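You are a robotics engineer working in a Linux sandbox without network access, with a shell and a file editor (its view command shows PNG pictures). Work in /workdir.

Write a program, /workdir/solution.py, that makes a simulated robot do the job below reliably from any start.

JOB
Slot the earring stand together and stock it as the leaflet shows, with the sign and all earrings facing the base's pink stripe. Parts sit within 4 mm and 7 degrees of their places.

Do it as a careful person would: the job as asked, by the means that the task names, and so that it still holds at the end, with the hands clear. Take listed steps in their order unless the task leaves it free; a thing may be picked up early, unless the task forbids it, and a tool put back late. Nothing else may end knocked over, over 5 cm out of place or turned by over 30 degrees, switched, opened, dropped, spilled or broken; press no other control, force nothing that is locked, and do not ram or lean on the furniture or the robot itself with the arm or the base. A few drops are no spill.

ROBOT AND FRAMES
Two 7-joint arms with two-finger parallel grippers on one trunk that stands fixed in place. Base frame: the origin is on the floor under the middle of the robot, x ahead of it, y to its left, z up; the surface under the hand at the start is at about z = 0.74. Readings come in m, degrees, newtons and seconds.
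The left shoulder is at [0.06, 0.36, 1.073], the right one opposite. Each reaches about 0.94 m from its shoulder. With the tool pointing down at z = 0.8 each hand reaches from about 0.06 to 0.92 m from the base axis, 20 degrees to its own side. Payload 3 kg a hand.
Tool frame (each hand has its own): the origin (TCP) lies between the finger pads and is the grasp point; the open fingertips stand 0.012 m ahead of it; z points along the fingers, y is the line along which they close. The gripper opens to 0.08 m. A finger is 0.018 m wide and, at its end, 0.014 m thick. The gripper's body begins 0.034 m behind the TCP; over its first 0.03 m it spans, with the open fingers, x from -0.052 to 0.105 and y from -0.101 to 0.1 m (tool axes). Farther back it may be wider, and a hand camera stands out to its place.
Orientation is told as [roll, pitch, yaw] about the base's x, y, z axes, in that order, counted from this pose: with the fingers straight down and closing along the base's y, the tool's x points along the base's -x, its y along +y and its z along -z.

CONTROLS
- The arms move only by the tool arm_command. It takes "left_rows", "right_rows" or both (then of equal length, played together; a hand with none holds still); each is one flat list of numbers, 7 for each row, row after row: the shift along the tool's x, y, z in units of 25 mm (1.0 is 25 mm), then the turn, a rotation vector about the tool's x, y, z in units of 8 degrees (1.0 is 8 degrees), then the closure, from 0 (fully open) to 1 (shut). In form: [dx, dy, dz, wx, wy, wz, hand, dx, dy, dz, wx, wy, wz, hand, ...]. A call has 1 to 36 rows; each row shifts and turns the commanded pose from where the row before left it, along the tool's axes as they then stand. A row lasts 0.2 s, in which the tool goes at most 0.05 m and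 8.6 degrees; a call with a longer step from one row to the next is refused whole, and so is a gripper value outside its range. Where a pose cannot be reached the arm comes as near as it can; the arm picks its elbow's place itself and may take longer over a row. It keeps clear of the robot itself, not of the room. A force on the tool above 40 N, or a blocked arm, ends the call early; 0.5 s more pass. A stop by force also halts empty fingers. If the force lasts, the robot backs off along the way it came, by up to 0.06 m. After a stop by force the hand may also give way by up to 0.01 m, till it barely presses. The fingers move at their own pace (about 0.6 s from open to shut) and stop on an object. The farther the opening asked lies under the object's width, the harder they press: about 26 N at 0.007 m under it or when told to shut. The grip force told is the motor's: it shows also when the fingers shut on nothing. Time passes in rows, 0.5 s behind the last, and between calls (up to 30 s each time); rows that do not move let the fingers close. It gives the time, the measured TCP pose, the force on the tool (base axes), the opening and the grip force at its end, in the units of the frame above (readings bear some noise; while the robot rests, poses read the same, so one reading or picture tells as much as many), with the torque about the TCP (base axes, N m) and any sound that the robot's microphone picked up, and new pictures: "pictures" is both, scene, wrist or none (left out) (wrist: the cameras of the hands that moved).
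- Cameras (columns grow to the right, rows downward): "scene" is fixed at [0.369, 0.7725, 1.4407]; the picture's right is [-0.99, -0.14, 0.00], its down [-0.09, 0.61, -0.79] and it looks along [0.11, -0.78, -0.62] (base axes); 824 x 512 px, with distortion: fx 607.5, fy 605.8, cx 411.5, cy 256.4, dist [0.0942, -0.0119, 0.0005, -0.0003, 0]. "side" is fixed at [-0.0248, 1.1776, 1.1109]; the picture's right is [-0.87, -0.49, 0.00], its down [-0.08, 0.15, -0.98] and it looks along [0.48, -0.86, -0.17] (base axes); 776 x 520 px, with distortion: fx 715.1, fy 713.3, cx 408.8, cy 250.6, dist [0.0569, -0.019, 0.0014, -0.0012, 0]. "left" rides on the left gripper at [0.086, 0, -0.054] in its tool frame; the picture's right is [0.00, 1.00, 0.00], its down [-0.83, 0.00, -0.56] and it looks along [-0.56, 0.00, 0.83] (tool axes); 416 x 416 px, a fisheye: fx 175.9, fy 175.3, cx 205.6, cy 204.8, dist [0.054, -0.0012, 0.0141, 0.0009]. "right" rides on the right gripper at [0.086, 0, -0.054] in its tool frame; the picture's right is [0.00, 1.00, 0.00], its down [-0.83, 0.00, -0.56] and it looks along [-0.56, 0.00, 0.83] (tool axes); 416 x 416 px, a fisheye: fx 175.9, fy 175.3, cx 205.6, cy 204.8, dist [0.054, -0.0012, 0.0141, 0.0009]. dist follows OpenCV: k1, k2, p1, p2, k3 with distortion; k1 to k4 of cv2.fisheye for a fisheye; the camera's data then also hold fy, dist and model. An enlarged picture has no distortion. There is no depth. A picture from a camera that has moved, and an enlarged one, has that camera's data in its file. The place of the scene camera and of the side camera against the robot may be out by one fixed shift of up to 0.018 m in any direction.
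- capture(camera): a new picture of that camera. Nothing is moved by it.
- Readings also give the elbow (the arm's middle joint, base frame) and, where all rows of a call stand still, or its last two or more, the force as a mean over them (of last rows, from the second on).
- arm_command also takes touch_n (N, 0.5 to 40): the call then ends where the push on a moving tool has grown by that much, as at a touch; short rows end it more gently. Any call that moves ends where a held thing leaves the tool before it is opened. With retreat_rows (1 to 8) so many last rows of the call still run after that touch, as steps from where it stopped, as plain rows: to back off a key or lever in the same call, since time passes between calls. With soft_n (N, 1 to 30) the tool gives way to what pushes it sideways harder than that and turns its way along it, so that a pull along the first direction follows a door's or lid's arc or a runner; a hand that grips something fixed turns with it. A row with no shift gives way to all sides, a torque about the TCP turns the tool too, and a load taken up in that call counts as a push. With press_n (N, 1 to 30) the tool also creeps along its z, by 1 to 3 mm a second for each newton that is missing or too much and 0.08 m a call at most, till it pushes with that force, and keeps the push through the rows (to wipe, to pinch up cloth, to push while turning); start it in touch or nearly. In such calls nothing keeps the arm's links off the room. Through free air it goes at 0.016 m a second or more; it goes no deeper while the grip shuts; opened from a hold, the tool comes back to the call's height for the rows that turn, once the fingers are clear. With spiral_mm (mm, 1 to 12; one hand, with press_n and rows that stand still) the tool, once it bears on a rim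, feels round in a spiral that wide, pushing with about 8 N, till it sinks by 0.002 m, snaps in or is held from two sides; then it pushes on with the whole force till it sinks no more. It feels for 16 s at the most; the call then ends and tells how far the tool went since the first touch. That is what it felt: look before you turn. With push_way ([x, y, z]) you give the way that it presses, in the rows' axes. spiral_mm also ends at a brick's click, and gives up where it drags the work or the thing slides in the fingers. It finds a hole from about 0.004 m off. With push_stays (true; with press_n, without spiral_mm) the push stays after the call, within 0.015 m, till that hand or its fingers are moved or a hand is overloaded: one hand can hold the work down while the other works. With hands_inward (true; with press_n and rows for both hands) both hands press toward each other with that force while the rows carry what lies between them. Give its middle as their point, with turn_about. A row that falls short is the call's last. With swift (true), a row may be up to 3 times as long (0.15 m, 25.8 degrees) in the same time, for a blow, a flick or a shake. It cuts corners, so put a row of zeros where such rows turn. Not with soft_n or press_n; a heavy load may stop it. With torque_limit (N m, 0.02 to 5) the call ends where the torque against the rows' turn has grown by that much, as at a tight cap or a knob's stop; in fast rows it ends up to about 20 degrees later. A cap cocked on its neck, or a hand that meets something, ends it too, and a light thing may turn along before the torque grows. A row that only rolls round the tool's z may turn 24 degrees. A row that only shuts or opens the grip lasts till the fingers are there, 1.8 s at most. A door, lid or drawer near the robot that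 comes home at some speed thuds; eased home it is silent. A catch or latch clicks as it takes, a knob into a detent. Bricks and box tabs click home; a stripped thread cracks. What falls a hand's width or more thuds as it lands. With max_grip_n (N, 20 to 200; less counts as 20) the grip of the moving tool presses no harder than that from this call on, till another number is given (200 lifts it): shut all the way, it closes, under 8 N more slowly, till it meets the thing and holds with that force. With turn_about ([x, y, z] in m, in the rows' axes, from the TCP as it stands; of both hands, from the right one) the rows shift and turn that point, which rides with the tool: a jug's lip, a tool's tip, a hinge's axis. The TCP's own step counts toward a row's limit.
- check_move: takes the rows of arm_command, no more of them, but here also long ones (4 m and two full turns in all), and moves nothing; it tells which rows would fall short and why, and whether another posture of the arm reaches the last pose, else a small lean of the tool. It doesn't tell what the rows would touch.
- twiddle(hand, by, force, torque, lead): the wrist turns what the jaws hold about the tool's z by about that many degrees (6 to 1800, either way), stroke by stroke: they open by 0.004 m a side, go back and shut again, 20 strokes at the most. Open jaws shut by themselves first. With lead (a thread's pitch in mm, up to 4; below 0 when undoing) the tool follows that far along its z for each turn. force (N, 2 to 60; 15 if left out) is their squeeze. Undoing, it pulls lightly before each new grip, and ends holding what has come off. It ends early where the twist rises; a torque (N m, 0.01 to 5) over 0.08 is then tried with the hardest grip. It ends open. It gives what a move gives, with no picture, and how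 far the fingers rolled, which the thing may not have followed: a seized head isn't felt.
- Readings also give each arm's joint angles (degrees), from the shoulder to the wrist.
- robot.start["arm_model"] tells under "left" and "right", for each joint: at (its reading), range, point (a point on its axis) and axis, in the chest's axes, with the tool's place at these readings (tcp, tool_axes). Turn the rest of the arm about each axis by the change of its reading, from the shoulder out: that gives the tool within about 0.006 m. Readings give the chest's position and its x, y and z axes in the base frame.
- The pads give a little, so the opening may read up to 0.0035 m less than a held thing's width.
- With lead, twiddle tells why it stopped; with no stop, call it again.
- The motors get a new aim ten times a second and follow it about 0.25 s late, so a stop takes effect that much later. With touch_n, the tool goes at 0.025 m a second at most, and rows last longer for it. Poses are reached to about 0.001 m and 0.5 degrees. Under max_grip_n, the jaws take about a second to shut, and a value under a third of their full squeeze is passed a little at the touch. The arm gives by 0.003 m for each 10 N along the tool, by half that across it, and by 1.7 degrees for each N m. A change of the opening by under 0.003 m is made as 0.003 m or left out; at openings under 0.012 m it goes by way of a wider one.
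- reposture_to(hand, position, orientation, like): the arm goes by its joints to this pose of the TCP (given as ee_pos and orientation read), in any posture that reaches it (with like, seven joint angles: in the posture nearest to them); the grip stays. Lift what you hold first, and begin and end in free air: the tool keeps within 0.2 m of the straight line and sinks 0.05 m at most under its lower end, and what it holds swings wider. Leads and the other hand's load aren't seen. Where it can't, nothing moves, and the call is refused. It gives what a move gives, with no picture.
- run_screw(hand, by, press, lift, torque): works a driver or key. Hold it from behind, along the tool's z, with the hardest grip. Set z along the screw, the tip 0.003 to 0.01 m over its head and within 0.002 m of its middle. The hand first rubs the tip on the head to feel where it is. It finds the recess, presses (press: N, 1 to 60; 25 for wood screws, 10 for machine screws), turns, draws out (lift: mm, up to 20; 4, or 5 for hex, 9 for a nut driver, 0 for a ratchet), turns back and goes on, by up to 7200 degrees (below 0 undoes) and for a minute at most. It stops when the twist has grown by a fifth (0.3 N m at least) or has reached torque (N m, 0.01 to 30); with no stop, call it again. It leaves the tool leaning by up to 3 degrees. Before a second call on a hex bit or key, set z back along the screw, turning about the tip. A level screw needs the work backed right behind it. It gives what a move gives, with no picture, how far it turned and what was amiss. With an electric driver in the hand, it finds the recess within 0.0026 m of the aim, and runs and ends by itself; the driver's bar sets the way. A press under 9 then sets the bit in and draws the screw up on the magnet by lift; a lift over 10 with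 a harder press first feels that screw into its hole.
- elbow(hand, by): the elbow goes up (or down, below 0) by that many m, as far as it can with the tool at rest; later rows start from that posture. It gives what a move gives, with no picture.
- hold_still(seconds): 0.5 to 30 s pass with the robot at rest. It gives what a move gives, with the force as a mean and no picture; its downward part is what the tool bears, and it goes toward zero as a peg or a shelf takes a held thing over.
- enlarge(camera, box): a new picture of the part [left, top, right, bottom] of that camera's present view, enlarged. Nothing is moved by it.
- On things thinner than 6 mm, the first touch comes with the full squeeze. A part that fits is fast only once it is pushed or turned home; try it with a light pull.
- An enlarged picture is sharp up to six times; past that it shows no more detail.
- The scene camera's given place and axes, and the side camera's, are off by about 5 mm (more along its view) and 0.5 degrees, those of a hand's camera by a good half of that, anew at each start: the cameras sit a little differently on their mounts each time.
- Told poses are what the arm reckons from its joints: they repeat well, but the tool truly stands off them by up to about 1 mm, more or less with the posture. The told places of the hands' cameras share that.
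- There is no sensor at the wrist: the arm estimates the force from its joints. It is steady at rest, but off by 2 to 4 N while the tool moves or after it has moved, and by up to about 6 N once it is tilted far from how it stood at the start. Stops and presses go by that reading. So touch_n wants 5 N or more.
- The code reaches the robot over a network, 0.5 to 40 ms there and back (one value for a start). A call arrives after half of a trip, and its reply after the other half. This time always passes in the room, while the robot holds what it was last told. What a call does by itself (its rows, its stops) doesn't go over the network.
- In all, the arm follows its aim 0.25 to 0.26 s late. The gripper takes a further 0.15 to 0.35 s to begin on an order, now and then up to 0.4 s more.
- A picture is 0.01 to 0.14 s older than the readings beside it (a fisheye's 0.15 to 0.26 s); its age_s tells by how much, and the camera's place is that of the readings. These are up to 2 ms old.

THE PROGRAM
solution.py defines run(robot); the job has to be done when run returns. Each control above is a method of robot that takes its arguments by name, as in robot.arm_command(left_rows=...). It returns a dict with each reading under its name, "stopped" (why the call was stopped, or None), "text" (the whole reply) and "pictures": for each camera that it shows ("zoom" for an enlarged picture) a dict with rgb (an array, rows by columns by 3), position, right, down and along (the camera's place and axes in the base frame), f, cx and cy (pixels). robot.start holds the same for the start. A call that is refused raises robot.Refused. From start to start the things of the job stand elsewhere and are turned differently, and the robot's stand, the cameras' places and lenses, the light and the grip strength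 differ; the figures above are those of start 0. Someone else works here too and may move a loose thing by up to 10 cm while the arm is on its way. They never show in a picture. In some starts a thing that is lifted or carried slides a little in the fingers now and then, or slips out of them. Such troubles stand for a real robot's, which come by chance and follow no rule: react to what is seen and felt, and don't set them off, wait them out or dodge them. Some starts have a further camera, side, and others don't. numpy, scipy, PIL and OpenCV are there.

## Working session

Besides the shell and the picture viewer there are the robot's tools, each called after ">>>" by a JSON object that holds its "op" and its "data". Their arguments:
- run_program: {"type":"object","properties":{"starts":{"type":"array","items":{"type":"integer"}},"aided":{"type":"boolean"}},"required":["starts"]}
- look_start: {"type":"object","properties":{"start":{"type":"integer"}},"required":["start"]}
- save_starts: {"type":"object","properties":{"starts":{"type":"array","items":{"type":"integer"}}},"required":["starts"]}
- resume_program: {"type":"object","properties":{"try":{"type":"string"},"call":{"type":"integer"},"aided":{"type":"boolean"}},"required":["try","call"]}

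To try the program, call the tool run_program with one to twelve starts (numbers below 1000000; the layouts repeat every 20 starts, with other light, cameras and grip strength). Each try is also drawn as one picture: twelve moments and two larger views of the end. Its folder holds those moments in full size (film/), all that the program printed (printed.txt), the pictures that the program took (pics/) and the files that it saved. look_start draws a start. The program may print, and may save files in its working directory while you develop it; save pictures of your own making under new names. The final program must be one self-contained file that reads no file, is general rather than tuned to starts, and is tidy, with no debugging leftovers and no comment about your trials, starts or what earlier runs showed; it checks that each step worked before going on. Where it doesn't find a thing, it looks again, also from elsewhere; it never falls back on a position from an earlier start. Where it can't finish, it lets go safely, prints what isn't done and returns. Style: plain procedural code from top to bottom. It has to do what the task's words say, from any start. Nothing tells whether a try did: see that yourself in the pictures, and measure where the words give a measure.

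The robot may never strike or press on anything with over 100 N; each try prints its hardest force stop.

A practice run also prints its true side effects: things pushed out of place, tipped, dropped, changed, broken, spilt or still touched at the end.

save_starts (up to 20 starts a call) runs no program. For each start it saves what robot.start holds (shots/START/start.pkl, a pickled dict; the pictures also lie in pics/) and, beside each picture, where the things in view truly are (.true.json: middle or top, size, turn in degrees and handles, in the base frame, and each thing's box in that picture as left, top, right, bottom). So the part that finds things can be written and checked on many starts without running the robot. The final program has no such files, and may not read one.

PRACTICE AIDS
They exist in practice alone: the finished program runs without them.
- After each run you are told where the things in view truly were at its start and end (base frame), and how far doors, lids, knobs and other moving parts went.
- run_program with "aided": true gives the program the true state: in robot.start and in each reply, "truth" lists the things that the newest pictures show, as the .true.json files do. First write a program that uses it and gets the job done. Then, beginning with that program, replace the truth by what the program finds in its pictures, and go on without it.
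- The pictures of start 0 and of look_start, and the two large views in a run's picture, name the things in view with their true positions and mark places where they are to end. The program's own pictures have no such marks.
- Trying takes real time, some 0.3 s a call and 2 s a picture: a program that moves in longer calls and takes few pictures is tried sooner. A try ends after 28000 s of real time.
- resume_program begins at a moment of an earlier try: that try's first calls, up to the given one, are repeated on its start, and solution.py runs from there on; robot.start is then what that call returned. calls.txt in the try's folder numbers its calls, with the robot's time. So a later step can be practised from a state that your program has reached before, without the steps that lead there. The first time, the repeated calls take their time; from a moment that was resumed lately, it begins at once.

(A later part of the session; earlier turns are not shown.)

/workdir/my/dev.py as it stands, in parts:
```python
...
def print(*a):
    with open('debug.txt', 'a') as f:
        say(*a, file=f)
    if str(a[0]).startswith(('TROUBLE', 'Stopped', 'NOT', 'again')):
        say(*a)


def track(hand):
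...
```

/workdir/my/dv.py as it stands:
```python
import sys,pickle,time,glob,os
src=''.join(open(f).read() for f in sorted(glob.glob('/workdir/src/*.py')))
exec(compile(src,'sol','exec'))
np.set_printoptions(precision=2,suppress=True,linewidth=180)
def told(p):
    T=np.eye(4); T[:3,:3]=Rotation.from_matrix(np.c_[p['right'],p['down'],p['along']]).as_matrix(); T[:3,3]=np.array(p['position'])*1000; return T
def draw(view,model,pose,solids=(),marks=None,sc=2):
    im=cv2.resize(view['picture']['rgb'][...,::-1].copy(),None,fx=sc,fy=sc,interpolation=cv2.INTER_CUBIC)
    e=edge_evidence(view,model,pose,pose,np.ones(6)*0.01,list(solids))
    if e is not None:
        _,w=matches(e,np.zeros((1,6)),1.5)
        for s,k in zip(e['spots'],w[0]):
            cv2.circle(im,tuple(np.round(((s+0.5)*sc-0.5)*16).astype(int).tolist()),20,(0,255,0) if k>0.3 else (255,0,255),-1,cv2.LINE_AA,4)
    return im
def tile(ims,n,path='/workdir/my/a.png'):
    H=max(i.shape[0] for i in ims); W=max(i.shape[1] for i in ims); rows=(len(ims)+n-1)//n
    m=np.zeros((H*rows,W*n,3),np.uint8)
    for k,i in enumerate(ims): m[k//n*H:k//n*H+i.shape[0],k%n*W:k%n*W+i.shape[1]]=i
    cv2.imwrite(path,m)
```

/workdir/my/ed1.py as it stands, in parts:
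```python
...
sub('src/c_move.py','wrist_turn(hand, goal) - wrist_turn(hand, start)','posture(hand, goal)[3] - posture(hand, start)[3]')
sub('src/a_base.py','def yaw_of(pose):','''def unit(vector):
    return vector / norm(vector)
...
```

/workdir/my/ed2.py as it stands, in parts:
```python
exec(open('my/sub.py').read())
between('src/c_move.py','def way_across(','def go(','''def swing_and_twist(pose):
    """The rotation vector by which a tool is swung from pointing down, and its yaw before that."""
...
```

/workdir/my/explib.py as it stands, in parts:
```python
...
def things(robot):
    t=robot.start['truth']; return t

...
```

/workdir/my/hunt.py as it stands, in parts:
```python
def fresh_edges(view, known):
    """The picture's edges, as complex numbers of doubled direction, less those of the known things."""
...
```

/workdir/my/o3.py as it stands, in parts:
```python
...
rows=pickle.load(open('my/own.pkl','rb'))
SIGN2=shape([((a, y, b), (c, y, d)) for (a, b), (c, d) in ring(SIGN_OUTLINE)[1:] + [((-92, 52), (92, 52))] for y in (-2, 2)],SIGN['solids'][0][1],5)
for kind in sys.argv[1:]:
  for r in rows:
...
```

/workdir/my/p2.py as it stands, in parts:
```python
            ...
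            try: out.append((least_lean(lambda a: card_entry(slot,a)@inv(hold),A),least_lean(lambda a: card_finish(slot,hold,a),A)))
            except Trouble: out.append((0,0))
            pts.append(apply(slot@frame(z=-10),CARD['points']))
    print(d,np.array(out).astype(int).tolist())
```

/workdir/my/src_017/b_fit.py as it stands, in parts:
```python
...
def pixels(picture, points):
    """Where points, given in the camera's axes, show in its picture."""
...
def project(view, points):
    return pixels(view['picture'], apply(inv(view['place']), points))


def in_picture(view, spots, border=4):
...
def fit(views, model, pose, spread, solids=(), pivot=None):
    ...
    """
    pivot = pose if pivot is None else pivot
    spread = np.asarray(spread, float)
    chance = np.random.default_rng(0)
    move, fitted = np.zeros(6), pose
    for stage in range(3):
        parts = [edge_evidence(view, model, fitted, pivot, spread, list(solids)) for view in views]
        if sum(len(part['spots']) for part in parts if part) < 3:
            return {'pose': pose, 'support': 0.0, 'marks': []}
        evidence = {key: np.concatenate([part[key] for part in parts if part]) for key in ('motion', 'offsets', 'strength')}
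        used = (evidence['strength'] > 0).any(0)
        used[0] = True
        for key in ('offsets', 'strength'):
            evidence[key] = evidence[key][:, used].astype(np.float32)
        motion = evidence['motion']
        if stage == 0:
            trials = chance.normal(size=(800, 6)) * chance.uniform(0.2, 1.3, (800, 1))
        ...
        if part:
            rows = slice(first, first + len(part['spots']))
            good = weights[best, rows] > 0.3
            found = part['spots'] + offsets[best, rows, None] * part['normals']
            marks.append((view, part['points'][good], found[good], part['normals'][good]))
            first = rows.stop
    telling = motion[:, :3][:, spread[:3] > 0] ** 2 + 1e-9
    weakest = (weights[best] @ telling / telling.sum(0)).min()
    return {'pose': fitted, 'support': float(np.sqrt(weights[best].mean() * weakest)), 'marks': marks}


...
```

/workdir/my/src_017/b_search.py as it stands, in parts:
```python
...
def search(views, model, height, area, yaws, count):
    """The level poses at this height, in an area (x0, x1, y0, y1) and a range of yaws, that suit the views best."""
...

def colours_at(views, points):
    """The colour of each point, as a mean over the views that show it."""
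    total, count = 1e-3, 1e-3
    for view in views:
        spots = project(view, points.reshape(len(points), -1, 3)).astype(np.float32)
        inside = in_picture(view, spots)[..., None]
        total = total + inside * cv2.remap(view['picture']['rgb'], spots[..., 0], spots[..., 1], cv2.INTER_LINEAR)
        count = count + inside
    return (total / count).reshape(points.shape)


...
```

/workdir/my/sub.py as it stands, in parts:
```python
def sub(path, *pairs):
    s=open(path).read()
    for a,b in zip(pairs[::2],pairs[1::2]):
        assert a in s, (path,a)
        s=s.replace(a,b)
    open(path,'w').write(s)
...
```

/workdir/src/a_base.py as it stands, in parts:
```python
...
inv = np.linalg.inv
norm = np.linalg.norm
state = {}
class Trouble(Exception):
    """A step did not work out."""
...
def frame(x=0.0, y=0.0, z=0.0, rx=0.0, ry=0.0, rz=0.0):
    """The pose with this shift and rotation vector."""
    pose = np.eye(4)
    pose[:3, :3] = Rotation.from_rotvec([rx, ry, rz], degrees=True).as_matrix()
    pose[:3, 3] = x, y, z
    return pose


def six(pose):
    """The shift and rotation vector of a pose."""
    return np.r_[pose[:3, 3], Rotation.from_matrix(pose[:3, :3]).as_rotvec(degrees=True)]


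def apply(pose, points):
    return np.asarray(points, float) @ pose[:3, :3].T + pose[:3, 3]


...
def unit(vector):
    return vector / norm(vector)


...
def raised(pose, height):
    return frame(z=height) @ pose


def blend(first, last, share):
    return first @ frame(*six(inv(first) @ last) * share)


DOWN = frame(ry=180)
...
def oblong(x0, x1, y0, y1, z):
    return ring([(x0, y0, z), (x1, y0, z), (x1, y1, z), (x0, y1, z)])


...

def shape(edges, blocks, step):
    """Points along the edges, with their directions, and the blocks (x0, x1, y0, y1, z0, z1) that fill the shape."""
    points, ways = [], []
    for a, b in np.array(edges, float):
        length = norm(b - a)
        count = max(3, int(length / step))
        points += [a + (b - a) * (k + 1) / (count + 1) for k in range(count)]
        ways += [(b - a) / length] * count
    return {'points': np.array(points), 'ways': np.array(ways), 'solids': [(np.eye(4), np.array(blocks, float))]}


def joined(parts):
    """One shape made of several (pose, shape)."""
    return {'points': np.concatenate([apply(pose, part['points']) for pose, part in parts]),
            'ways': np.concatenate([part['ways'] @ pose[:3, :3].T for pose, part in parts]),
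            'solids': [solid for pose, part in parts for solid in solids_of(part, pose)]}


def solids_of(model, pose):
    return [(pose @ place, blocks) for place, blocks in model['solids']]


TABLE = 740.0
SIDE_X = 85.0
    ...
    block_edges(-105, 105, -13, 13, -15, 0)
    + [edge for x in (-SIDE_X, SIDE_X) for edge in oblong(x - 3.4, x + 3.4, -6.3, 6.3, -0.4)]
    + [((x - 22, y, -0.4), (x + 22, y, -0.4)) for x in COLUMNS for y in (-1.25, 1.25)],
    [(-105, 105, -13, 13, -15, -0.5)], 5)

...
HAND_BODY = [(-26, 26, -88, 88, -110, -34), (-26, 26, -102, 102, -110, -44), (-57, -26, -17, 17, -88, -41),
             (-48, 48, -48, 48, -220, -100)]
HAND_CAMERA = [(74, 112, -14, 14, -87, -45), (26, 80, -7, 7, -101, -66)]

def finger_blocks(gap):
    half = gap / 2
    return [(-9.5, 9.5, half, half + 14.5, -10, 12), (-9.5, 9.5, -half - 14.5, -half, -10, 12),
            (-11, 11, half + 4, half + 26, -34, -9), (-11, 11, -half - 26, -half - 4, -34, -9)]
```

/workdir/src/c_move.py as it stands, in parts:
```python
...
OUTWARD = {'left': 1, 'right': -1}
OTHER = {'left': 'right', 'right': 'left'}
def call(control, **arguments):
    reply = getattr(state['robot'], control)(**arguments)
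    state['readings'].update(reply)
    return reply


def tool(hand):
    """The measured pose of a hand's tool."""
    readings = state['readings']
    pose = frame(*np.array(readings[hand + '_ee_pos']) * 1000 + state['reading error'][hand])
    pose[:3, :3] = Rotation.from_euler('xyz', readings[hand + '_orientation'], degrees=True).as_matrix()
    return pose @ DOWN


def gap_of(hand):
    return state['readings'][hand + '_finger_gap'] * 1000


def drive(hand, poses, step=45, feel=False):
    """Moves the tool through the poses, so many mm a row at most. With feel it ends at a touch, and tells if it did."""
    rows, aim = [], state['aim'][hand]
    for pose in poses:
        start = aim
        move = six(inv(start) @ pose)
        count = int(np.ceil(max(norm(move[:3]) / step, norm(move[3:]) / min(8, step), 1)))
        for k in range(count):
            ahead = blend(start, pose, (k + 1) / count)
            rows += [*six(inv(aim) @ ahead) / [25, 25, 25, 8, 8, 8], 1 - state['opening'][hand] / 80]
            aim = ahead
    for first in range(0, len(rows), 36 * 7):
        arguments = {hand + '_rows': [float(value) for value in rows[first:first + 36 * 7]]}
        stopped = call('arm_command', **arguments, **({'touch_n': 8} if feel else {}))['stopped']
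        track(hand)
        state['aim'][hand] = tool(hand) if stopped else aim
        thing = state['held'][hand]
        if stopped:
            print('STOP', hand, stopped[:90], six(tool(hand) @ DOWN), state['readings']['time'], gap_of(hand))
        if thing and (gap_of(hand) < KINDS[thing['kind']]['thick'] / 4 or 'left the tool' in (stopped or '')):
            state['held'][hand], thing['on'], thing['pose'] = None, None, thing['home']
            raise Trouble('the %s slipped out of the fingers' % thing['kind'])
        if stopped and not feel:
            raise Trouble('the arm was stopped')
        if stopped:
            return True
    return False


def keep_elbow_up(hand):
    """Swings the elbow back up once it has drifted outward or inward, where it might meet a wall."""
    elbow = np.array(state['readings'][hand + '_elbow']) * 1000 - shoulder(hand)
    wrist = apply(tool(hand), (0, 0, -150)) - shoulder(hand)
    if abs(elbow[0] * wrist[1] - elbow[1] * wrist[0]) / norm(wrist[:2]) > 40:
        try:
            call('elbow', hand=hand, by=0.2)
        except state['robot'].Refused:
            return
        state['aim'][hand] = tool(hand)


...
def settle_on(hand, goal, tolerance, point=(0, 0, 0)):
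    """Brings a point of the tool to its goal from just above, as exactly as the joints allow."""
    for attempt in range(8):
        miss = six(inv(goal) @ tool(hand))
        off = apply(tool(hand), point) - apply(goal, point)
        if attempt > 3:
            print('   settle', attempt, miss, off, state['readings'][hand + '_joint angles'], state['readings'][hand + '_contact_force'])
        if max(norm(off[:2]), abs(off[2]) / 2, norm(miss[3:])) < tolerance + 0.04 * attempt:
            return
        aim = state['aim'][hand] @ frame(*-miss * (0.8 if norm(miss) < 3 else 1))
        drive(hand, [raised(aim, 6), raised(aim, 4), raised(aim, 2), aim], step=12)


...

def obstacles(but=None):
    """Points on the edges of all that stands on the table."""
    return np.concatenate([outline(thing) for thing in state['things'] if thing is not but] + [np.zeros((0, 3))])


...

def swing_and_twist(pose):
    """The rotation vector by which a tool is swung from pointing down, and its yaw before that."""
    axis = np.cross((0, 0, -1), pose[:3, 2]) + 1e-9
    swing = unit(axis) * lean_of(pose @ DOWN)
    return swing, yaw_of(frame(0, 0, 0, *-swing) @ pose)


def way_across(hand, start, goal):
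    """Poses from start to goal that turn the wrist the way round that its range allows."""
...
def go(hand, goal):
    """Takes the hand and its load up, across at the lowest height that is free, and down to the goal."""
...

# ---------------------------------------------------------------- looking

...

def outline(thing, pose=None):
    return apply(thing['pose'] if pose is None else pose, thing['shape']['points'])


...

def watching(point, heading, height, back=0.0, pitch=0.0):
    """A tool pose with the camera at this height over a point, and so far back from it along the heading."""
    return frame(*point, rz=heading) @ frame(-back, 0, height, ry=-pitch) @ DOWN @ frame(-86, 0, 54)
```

View /workdir/my/a.png

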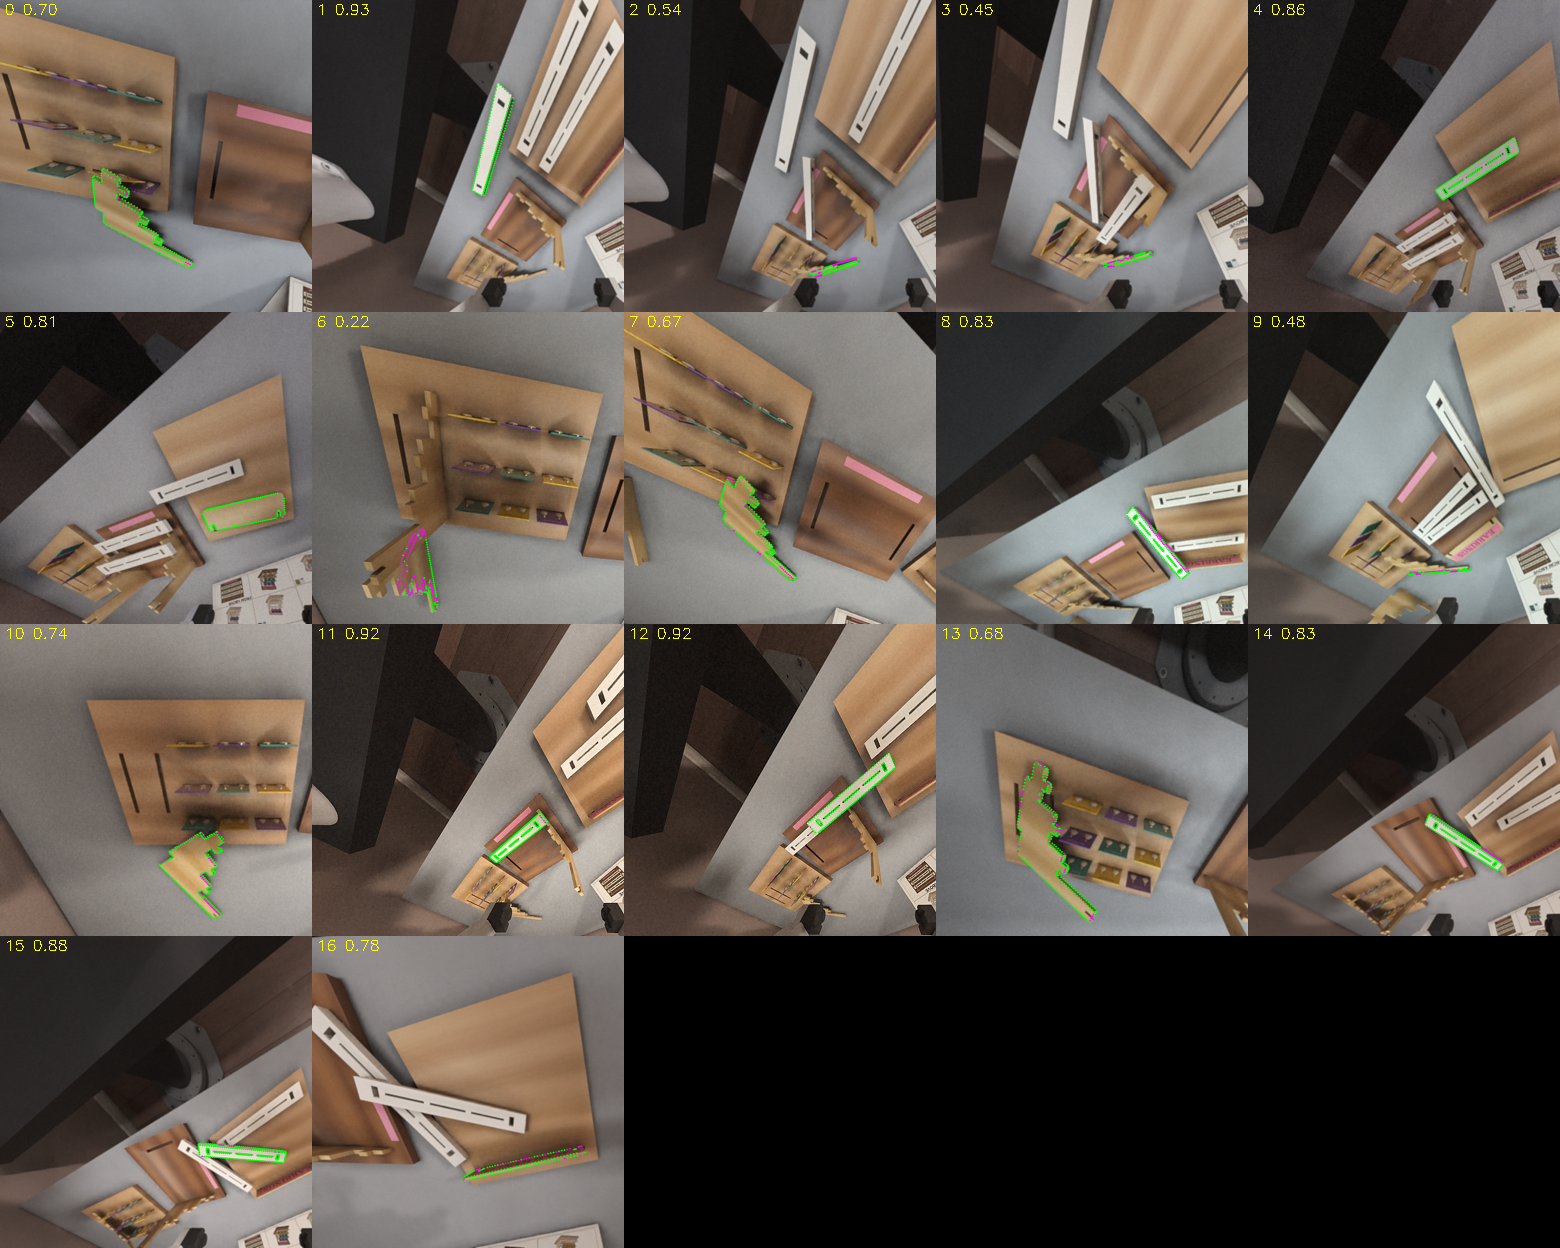

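```bash
cd /workdir; cp -r src my/src_019; cat > my/ed3.py <<'P'
exec(open('my/sub.py').read())
A='src/a_base.py'
sub(A,'''def blend(first, last, share):''','''def differ(first, last):
    """By how far and by what angle two poses differ."""
    return norm(six(inv(first) @ last).reshape(2, 3), axis=1)


def blend(first, last, share):''',
'''def shape(edges, blocks, step):
    """Points along the edges, with their directions, and the blocks (x0, x1, y0, y1, z0, z1) that fill the shape."""''',
'''def filled(blocks, step=10):
    """Points that fill the blocks, each of which is (x0, x1, y0, y1, z0, z1)."""
    grids = [np.meshgrid(*[np.linspace(low, high, int((high - low) / step) + 2) for low, high in block])
             for block in np.reshape(blocks, (-1, 3, 2))]
    return np.concatenate([np.stack(grid, -1).reshape(-1, 3) for grid in grids])


def shape(edges, blocks, step):
    """Points along the edges with their directions, the blocks that make up the shape, and points all through it."""''',
'''    return {'points': np.array(points), 'ways': np.array(ways), 'solids': [(np.eye(4), np.array(blocks, float))]}''',
'''    return {'points': np.array(points), 'ways': np.array(ways), 'solids': [(np.eye(4), np.array(blocks, float))],
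            'body': np.r_[points, filled(blocks)], 'middle': np.mean(points, axis=0)}''',
'''            'solids': [solid for pose, part in parts for solid in solids_of(part, pose)]}''',
'''            'solids': [solid for pose, part in parts for solid in solids_of(part, pose)],
            'body': np.concatenate([apply(pose, part['body']) for pose, part in parts])}''',
'''    + [edge for x in (-SIDE_X, SIDE_X) for edge in oblong(x - 3.4, x + 3.4, -6.3, 6.3, -0.4)]''',
'''    + [edge for x in (-SIDE_X, SIDE_X) for z in (-0.4, -14.6) for edge in oblong(x - 3.4, x + 3.4, -6.3, 6.3, z)]''',
'''    [(-105, 105, -13, 13, -15, -0.5)], 5)''','''    [(-105, 105, -13, 13, -14.5, -0.5)], 5)''',
''' for y in (-2, 2)]
    + [((x, -2, 45), (x, 2, 45)) for x in (-100, 100)],''',''' for y in (-2, 2)],''',
'''def finger_blocks(gap):
    half = gap / 2
    return [(-9.5, 9.5, half, half + 14.5, -10, 12), (-9.5, 9.5, -half - 14.5, -half, -10, 12),
            (-11, 11, half + 4, half + 26, -34, -9), (-11, 11, -half - 26, -half - 4, -34, -9)]''',
'''def finger_blocks(gap, tip=12):
    half = gap / 2
    return [(-9.5, 9.5, half, half + 14.5, -10, tip), (-9.5, 9.5, -half - 14.5, -half, -10, tip),
            (-11, 11, half + 4, half + 26, -34, -9), (-11, 11, -half - 26, -half - 4, -34, -9)]


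def hand_blocks(gap):
    return HAND_BODY + HAND_CAMERA + finger_blocks(gap)


def approach_blocks(gap):
    """The space that the hand needs to come up to a grasp, less the very fingertips, which may touch what lies beneath."""
    return np.add(HAND_BODY + HAND_CAMERA + finger_blocks(gap, tip=8), (0, 0, 0, 0, -35, 0))


def distances(pose, blocks, points):
    """The distances, up to 40 mm, from the blocks at this pose to those of the points that are near."""
    blocks = np.asarray(blocks, float)
    low, high = blocks[:, 0::2], blocks[:, 1::2]
    local = apply(inv(pose), points)
    local = local[((local > low.min(0) - 40) & (local < high.max(0) + 40)).all(1), None]
    return np.r_[norm(np.maximum(np.maximum(low - local, local - high), 0), axis=2).min(1), 40]


def clearance(pose, blocks, points):
    """The least distance from the blocks at this pose to the points and to the table."""
    low, high = np.asarray(blocks)[:, 0::2], np.asarray(blocks)[:, 1::2]
    heights = apply(pose, (low + high) / 2)[:, 2] - (high - low) / 2 @ abs(pose[2, :3])
    return min(distances(pose, blocks, points).min(), heights.min() - TABLE)


# ---------------------------------------------------------------- what is known of the things

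def make(kind, model, on=None, place=None):
    """A thing on the table, which may sit at a place on another thing."""
    pose = on['pose'] @ place if on else None
    return {'kind': kind, 'shape': model, 'pose': pose, 'home': pose, 'on': on, 'place': place, 'colour': None, 'lost': False}


def known(*but):
    return [thing for thing in state['things'] if not thing['lost'] and all(thing is not other for other in but)]


def stand():
    return state['things'][0]


def parts_on(holder):
    return [thing for thing in known() if thing['on'] is holder]


def unused(kind):
    return [thing for thing in known() if thing['kind'] == kind and thing['on'] is not stand()]


def whole(holder):
    """The shape of a thing with all that sits on it."""
    return joined([(np.eye(4), holder['shape'])] + [(part['place'], part['shape']) for part in parts_on(holder)])


def relocate(holder, pose):
    holder['pose'] = pose
    for part in parts_on(holder):
        part['pose'] = pose @ part['place']


def outline(thing, pose=None):
    return apply(thing['pose'] if pose is None else pose, thing['shape']['points'])


def obstacles(*but):
    """Points all through the known things."""
    return np.concatenate([apply(thing['pose'], thing['shape']['body']) for thing in known(*but)] + [np.zeros((0, 3))])


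def solids_around(*but):
    return [solid for thing in known(*but) for solid in solids_of(thing['shape'], thing['pose'])]''')

B='src/b_fit.py'
sub(B,"return {'pose': pose, 'support': 0.0, 'marks': []}","return {'pose': pose, 'support': 0.0, 'count': 0, 'marks': []}",
"return {'pose': fitted, 'support': float(np.sqrt(weights[best].mean() * weakest)), 'marks': marks}",
"return {'pose': fitted, 'support': float(np.sqrt(weights[best].mean() * weakest)), 'count': len(motion), 'marks': marks}")

S='src/b_search.py'
between(S,'def colours_at',None,'''def fresh_edges(view):
    """The picture's edges with their doubled direction in two channels, faded where known things account for them."""
    image = cv2.GaussianBlur(view['picture']['rgb'].astype(np.float32), (0, 0), 0.7)
    down, right = np.gradient(image, axis=(0, 1))
    slope = ((right + 1j * down) ** 2).sum(2)
    mask = np.zeros(slope.shape, np.uint8)
    for thing in known():
        points = apply(inv(view['place']), outline(thing))
        spots = np.round(np.clip(pixels(view['picture'], points[points[:, 2] > 20]), -2000, 2000)).astype(np.int32)
        if thing['kind'] in ('leaflet', 'card') and len(spots):
            cv2.fillConvexPoly(mask, cv2.convexHull(spots), 1)
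        for spot in spots:
            cv2.circle(mask, spot.tolist(), 4, 1, -1)
    field = slope / (abs(slope) + 6 ** 2) * np.where(mask, 0.15, 1)
    return np.pad(np.dstack([field.real, field.imag]), ((1, 1), (1, 1), (0, 0))).astype(np.float32)


def edge_scores(view, field, points, ways, turns, spots):
    """How well edge points with these directions suit the view's edges, for each of many turns and positions."""
    back, picture = inv(view['place']), view['picture']
    turned = (back[:3, :3] @ turns).astype(np.float32)
    x, y, z = (turned @ points.T + apply(back, spots).astype(np.float32)[..., None]).transpose(1, 0, 2)
    dx, dy, dz = (turned @ ways.T).transpose(1, 0, 2)
    z = np.maximum(z, 1)
    along = ((dx * z - x * dz) + 1j * (dy * z - y * dz)) ** 2
    rows = np.clip(picture['cy'] + picture['f'] * y / z + 1.5, 0, field.shape[0] - 1).astype(int)
    columns = np.clip(picture['cx'] + picture['f'] * x / z + 1.5, 0, field.shape[1] - 1).astype(int)
    return -(field[rows, columns] * along.conj() / (abs(along) + 0.1 * z * z)).real.mean(1)


def rummage(views, model, point, reach):
    """Likely poses of a part that may lie in any way around a point: many guesses, of which the best are varied."""
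    chance, fields, count = state['chance'], [fresh_edges(view) for view in views], 240000
    picked = chance.permutation(len(model['points']))
    points, ways = (model['points'] - model['middle'])[picked].astype(np.float32), model['ways'][picked].astype(np.float32)

    def scores(turns, spots, blur, used):
        total = 0
        for view, field in zip(views, fields):
            field = cv2.GaussianBlur(field, (0, 0), blur).view(np.complex64)[..., 0]
            total = total + np.concatenate([edge_scores(view, field, points[:used], ways[:used], turns[k:k + 5000], spots[k:k + 5000])
                                            for k in range(0, len(spots), 5000)])
        return total - (spots[:, 2] + lowest(turns) < TABLE - 5)

    def lowest(turns):
        return (turns[:, 2] @ points[:100].T).min(1)

    turns = (Rotation.from_rotvec(chance.uniform(0, 2 * np.pi, (count, 1)) * (0, 0, 1))
             * Rotation.from_rotvec(chance.normal(size=(count, 3)) * chance.uniform(0, 0.45, (count, 1)))
             * Rotation.create_group('O')[chance.integers(24, size=count)]).as_matrix()
    spots = np.c_[point[:2] + chance.normal(size=(count, 2)) * reach / 2, TABLE - lowest(turns) + chance.exponential(20, count)]
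    spots[::5, 2] += chance.uniform(0, 120, count // 5)
    score = scores(turns, spots, 6, 40)
    for keep, blur in ((2000, 6), (1200, 5), (700, 4), (450, 3), (300, 3), (200, 2), (150, 2), (100, 1.3), (60, 1.3), (10, 1.3)):
        order, tries = np.argsort(-score)[:3 * keep + 30], min(int(9000 / keep) + 8, 80)
        cells = np.round(np.c_[spots[order] / 20, turns[order].reshape(-1, 9) * 2])
        best = order[np.sort(np.unique(cells + 0, axis=0, return_index=True)[1])][:keep]
        size = blur * chance.uniform(0.1, 1.2, (len(best), tries, 1)) * (np.arange(tries) > 0)[:, None]
        moves = (chance.normal(size=(len(best), tries, 6)) * size).reshape(-1, 6)
        turns = Rotation.from_rotvec(moves[:, 3:] * (0.015, 0.015, 0.01)).as_matrix() @ turns[best].repeat(tries, 0)
        spots = spots[best].repeat(tries, 0) + moves[:, :3]
        score = scores(turns, spots, blur, 120)
        best = score.reshape(-1, tries).argmax(1) + np.arange(len(best)) * tries
        turns, spots, score = turns[best], spots[best], score[best]
    return [np.r_[np.c_[turn, spot - turn @ model['middle']], [(0, 0, 0, 1)]] for turn, spot in zip(turns, spots)]


def colours_at(views, points):
    """The colour of each point, as a mean over the views that show it."""
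    total, count = 1e-3, 1e-3
    for view in views:
        spots = project(view, points.reshape(len(points), -1, 3)).astype(np.float32)
        inside = in_picture(view, spots)[..., None]
        total = total + inside * cv2.remap(view['picture']['rgb'], spots[..., 0], spots[..., 1], cv2.INTER_LINEAR)
        count = count + inside
    return (total / count).reshape(points.shape)


def pinkness(views, strip):
    """Above 0 if the strip along this pose's x, facing its z, shows pink; below 0 if not; 0 if it faces no camera."""
    points = apply(strip, [(x, y, 0) for x in range(-60, 61, 10) for y in (-3, 3)])
    facing = [view for view in views if unit(apply(inv(strip), view['place'][:3, 3]))[2] > 0.15]
    if not facing:
        return 0
    red, green, blue = np.concatenate([colours_at([view], points) for view in facing]).T + 1
    return np.percentile(np.minimum(red, blue) / green, 70) - 1.02
''')

C='src/c_move.py'
sub(C,'''    reply = getattr(state['robot'], control)(**arguments)
''','''    try:
        reply = getattr(state['robot'], control)(**arguments)
    except state['robot'].Refused as refusal:
        raise Trouble('the robot refused a call (%s)' % refusal)
''')
between(C,'def drive(','def keep_elbow_up','''def mind_load(hand, slipped):
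    """Keeps track of the part that a hand holds, and notices when it is gone."""
    thing = state['held'][hand]
    if thing:
        thing['pose'] = tool(hand) @ thing['hold']
        if slipped or gap_of(hand) < 0.6 * thing['grasp']['width'] - 0.5:
            state['held'][hand], thing['lost'] = None, True
            raise Trouble('the %s slipped out of the fingers' % thing['kind'])


def drive(hand, poses, step=45, touch=None):
    """Moves the tool through the poses, so many mm a row at most. It may end at a touch of so many N, and tells if it did."""
    rows, aim = [], state['aim'][hand]
    for pose in poses:
        start = aim
        count = int(np.ceil(max(*differ(start, pose) / (step, min(8, step)), 1)))
        for k in range(count):
            ahead = blend(start, pose, (k + 1) / count)
            rows += [*six(inv(aim) @ ahead) / [25, 25, 25, 8, 8, 8], 1 - state['opening'][hand] / 80]
            aim = ahead
    for first in range(0, len(rows), 36 * 7):
        arguments = {hand + '_rows': [float(value) for value in rows[first:first + 36 * 7]]}
        stopped = call('arm_command', **arguments, **({'touch_n': touch} if touch else {}))['stopped']
        track(hand)
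        state['aim'][hand] = tool(hand) if stopped else aim
        if stopped:
            print('STOP', hand, stopped[:90], six(tool(hand) @ DOWN), state['readings']['time'], gap_of(hand))
        mind_load(hand, 'left the tool' in (stopped or ''))
        mind_load(OTHER[hand], False)
        if stopped and not touch:
            raise Trouble('the arm was stopped')
        if stopped:
            return True
    return False


''')
sub(C,"        except state['robot'].Refused:\n            return","        except Trouble:\n            return",
'''    """Brings a point of the tool to its goal from just above, as exactly as the joints allow."""
''','''    """Brings a point of the tool to its goal as exactly as the joints allow: a load from above, empty fingers from behind."""
    way = np.array([0, 0, 1]) if state['held'][hand] else -goal[:3, 2]
''',
"drive(hand, [raised(aim, 6), raised(aim, 4), raised(aim, 2), aim], step=12)","drive(hand, [frame(*way * back) @ aim for back in (6, 4, 2, 0)], step=12)")
between(C,'def obstacles(','def swing_and_twist','''def surroundings(hand):
    """Points all through what a hand and its load may run into."""
    other = OTHER[hand]
    return np.r_[obstacles(state['held'][hand]), apply(tool(other), filled(hand_blocks(gap_of(other)), 15))]


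def room(hand, pose, points):
    """How far the hand and its load would be from the points at this pose."""
    held = state['held'][hand]
    load = clearance(*solids_of(held['shape'], raised(pose, -8) @ held['hold'])[0], points) if held else 40
    return min(clearance(pose, hand_blocks(max(gap_of(hand), state['opening'][hand])), points), load)


def backed_off(hand, pose, needed, least=0):
    """The first pose behind this one, along the tool, at which the hand has so much room."""
    points = surroundings(hand)
    for back in range(least, 200, 4):
        if room(hand, pose @ frame(z=-back), points) >= needed:
            break
    return pose @ frame(z=-back)


''')
between(C,'def go(','# ---------------------------------------------------------------- looking','''def go(hand, goal, slack=8):
    """Takes the hand and its load up, across at the lowest height that is free, and down to the goal."""
    start, points = state['aim'][hand], surroundings(hand)
    needed = min(18, room(hand, start, points) - 1, room(hand, goal, points) - 1)
    for height in np.arange(min(start[2, 3], goal[2, 3], 1240), 1250, 15):
        across = way_across(hand, *[raised(pose, max(height - pose[2, 3], 0)) for pose in (start, goal)])
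        between = [blend(a, b, 0.5) for a, b in zip(across, across[1:])]
        if all(room(hand, pose, points) >= (needed if len(across) < 4 else 18) for pose in across + between):
            break
    rise = across[:1] * 2 if across[0][2, 3] > start[2, 3] else []
    fall = [across[-1], goal] if across[-1][2, 3] > goal[2, 3] else []
    turn = sum(differ(a, b)[1] for a, b in zip(across, across[1:]))
    legs = np.array_split(np.array(across[1:]), int(max(len(across) / 15, turn / 36)) + 1)
    for index, leg in enumerate(legs):
        drive(hand, (rise if index == 0 else []) + list(leg) + (fall if leg is legs[-1] else []))
        if len(across) > 3:
            keep_elbow_up(hand)
    state['aim'][hand] = tool(hand)
    if max(differ(tool(hand), goal)) > 5:
        print('SHORT', hand, six(tool(hand) @ DOWN), six(goal @ DOWN), state['readings'][hand + '_joint angles'])
    if max(differ(tool(hand), goal)) > slack:
        raise Trouble('the hand fell short of its goal')


def park(hand):
    """Puts a hand aside, out of the other's way."""
    if not state['held'][hand]:
        state['opening'][hand] = 80
    pose = frame(420, stand()['pose'][1, 3] + 380 * OUTWARD[hand], 1070) @ DOWN
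    if max(differ(pose, tool(hand))) > 15:
        go(hand, backed_off(hand, pose, 25), slack=60)


''')
between(C,'def outline(','def watching','')
P
python3 my/ed3.py; python3 my/o3.py card 2>&1 | awk 'NR%6==0' | cut -c1-140 | head -14
```

```text
016_start43 94 card prior -0.3 old -0.4 | -0.4 (0.77) x-0.0 t-0.1 | -0.4 (0.96) x-0.0 t-0.1
016_start43 113 card prior -0.2 old -0.9 | -0.9 (0.53) x-0.1 t-0.0 | -8.2 (0.77) x0.0 t-0.1
016_start43 132 card prior -0.0 old -0.3 | -0.4 (0.62) x0.1 t-0.1 | -0.4 (0.75) x0.1 t-0.2
016_start43 151 card prior -0.1 old -0.2 | -0.2 (0.70) x0.1 t-0.1 | -0.2 (0.93) x0.1 t-0.2
016_start44 81 card prior -0.3 old -0.3 | -0.8 (0.62) x0.2 t-0.0 | -10.8 (0.85) x0.1 t-0.0
016_start44 95 card prior 0.0 old -0.1 | -0.0 (0.73) x-0.1 t-0.0 | -0.0 (0.81) x-0.0 t-0.0
016_start44 114 card prior 0.6 old 0.0 | -0.4 (0.46) x0.1 t-0.0 | -0.5 (0.94) x0.0 t-0.0
016_start44 126 card prior 0.3 old 0.1 | -0.7 (0.50) x0.1 t0.0 | -0.6 (0.86) x0.3 t0.0
016_start44 140 card prior 0.1 old -0.3 | 0.2 (0.61) x-0.1 t0.3 | 0.3 (0.67) x-0.4 t-0.3
016_start44 163 card prior -0.5 old -0.3 | 0.4 (0.74) x-0.3 t0.4 | 0.5 (0.80) x-0.1 t0.5
016_start47 69 card prior 0.6 old 0.2 | 0.6 (0.74) x-0.2 t0.0 | 0.2 (0.94) x-1.0 t-0.2
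016_start47 84 card prior -0.3 old -0.5 | -0.3 (0.58) x-0.0 t0.0 | -0.4 (0.87) x-0.1 t0.0
016_start47 103 card prior -0.1 old -0.5 | -0.5 (0.68) x0.0 t-0.1 | -0.5 (0.91) x0.1 t-0.2
016_start47 127 card prior -0.3 old -0.4 | -0.4 (0.65) x0.0 t-0.1 | -0.4 (0.84) x0.1 t-0.2
```

```bash
cd /workdir; python3 my/o3.py card > my/o3c.txt 2>&1; python3 - <<'P'
import re,numpy as np
R=[]
for l in open('/workdir/my/o3c.txt'):
    m=re.search(r'prior (\S+) old (\S+) \| (\S+) \((\S+)\).*\| (\S+) \((\S+)\)',l)
    R.append([float(x) for x in m.groups()])
    if max(abs(R[-1][k]) for k in (0,1,2))>1.5: print(l.strip())
R=np.array(R); print(len(R),[(np.abs(R[:,k])>1.5).sum() for k in (0,1,2,4)], np.percentile(R[:,3],[0,5,50]))
P
```

```text
016_start43 110 card prior 3.8 old 3.3 | 2.5 (0.62) x0.0 t0.0 | -1.1 (0.82) x-0.0 t-0.2
016_start47 70 card prior 4.5 old 5.2 | 4.3 (0.47) x0.1 t-0.0 | -0.6 (0.83) x0.1 t-0.2
016_start47 100 card prior 1.9 old 0.7 | -1.0 (0.49) x-0.0 t-0.0 | -0.7 (0.59) x-0.2 t0.2
017_start61 82 card prior 6.4 old 0.1 | 6.5 (0.20) x0.0 t0.0 | 0.1 (0.83) x0.1 t-0.4
017_start61 106 card prior 4.3 old -0.6 | 5.0 (0.32) x0.0 t0.0 | -0.6 (0.91) x0.6 t0.4
017_start61 112 card prior 3.0 old -0.2 | -0.1 (0.63) x-0.0 t-0.0 | -0.2 (0.95) x-0.1 t-0.0
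017_start69 74 card prior 3.7 old -0.0 | -0.1 (0.81) x0.1 t-0.1 | -0.0 (0.86) x0.2 t-0.1
017_start72 116 card prior 5.1 old -0.9 | 2.2 (0.53) x0.1 t0.0 | 2.2 (0.46) x0.1 t0.0
017_start72 122 card prior 5.5 old 0.6 | 4.6 (0.35) x0.1 t0.0 | 0.6 (0.88) x0.7 t0.5
017_start77 117 card prior 2.8 old 0.1 | 0.1 (0.85) x0.0 t-0.0 | 0.1 (0.88) x-0.0 t-0.0
238 [np.int64(10), np.int64(2), np.int64(6), np.int64(10)] [0.2  0.45 0.67]
```

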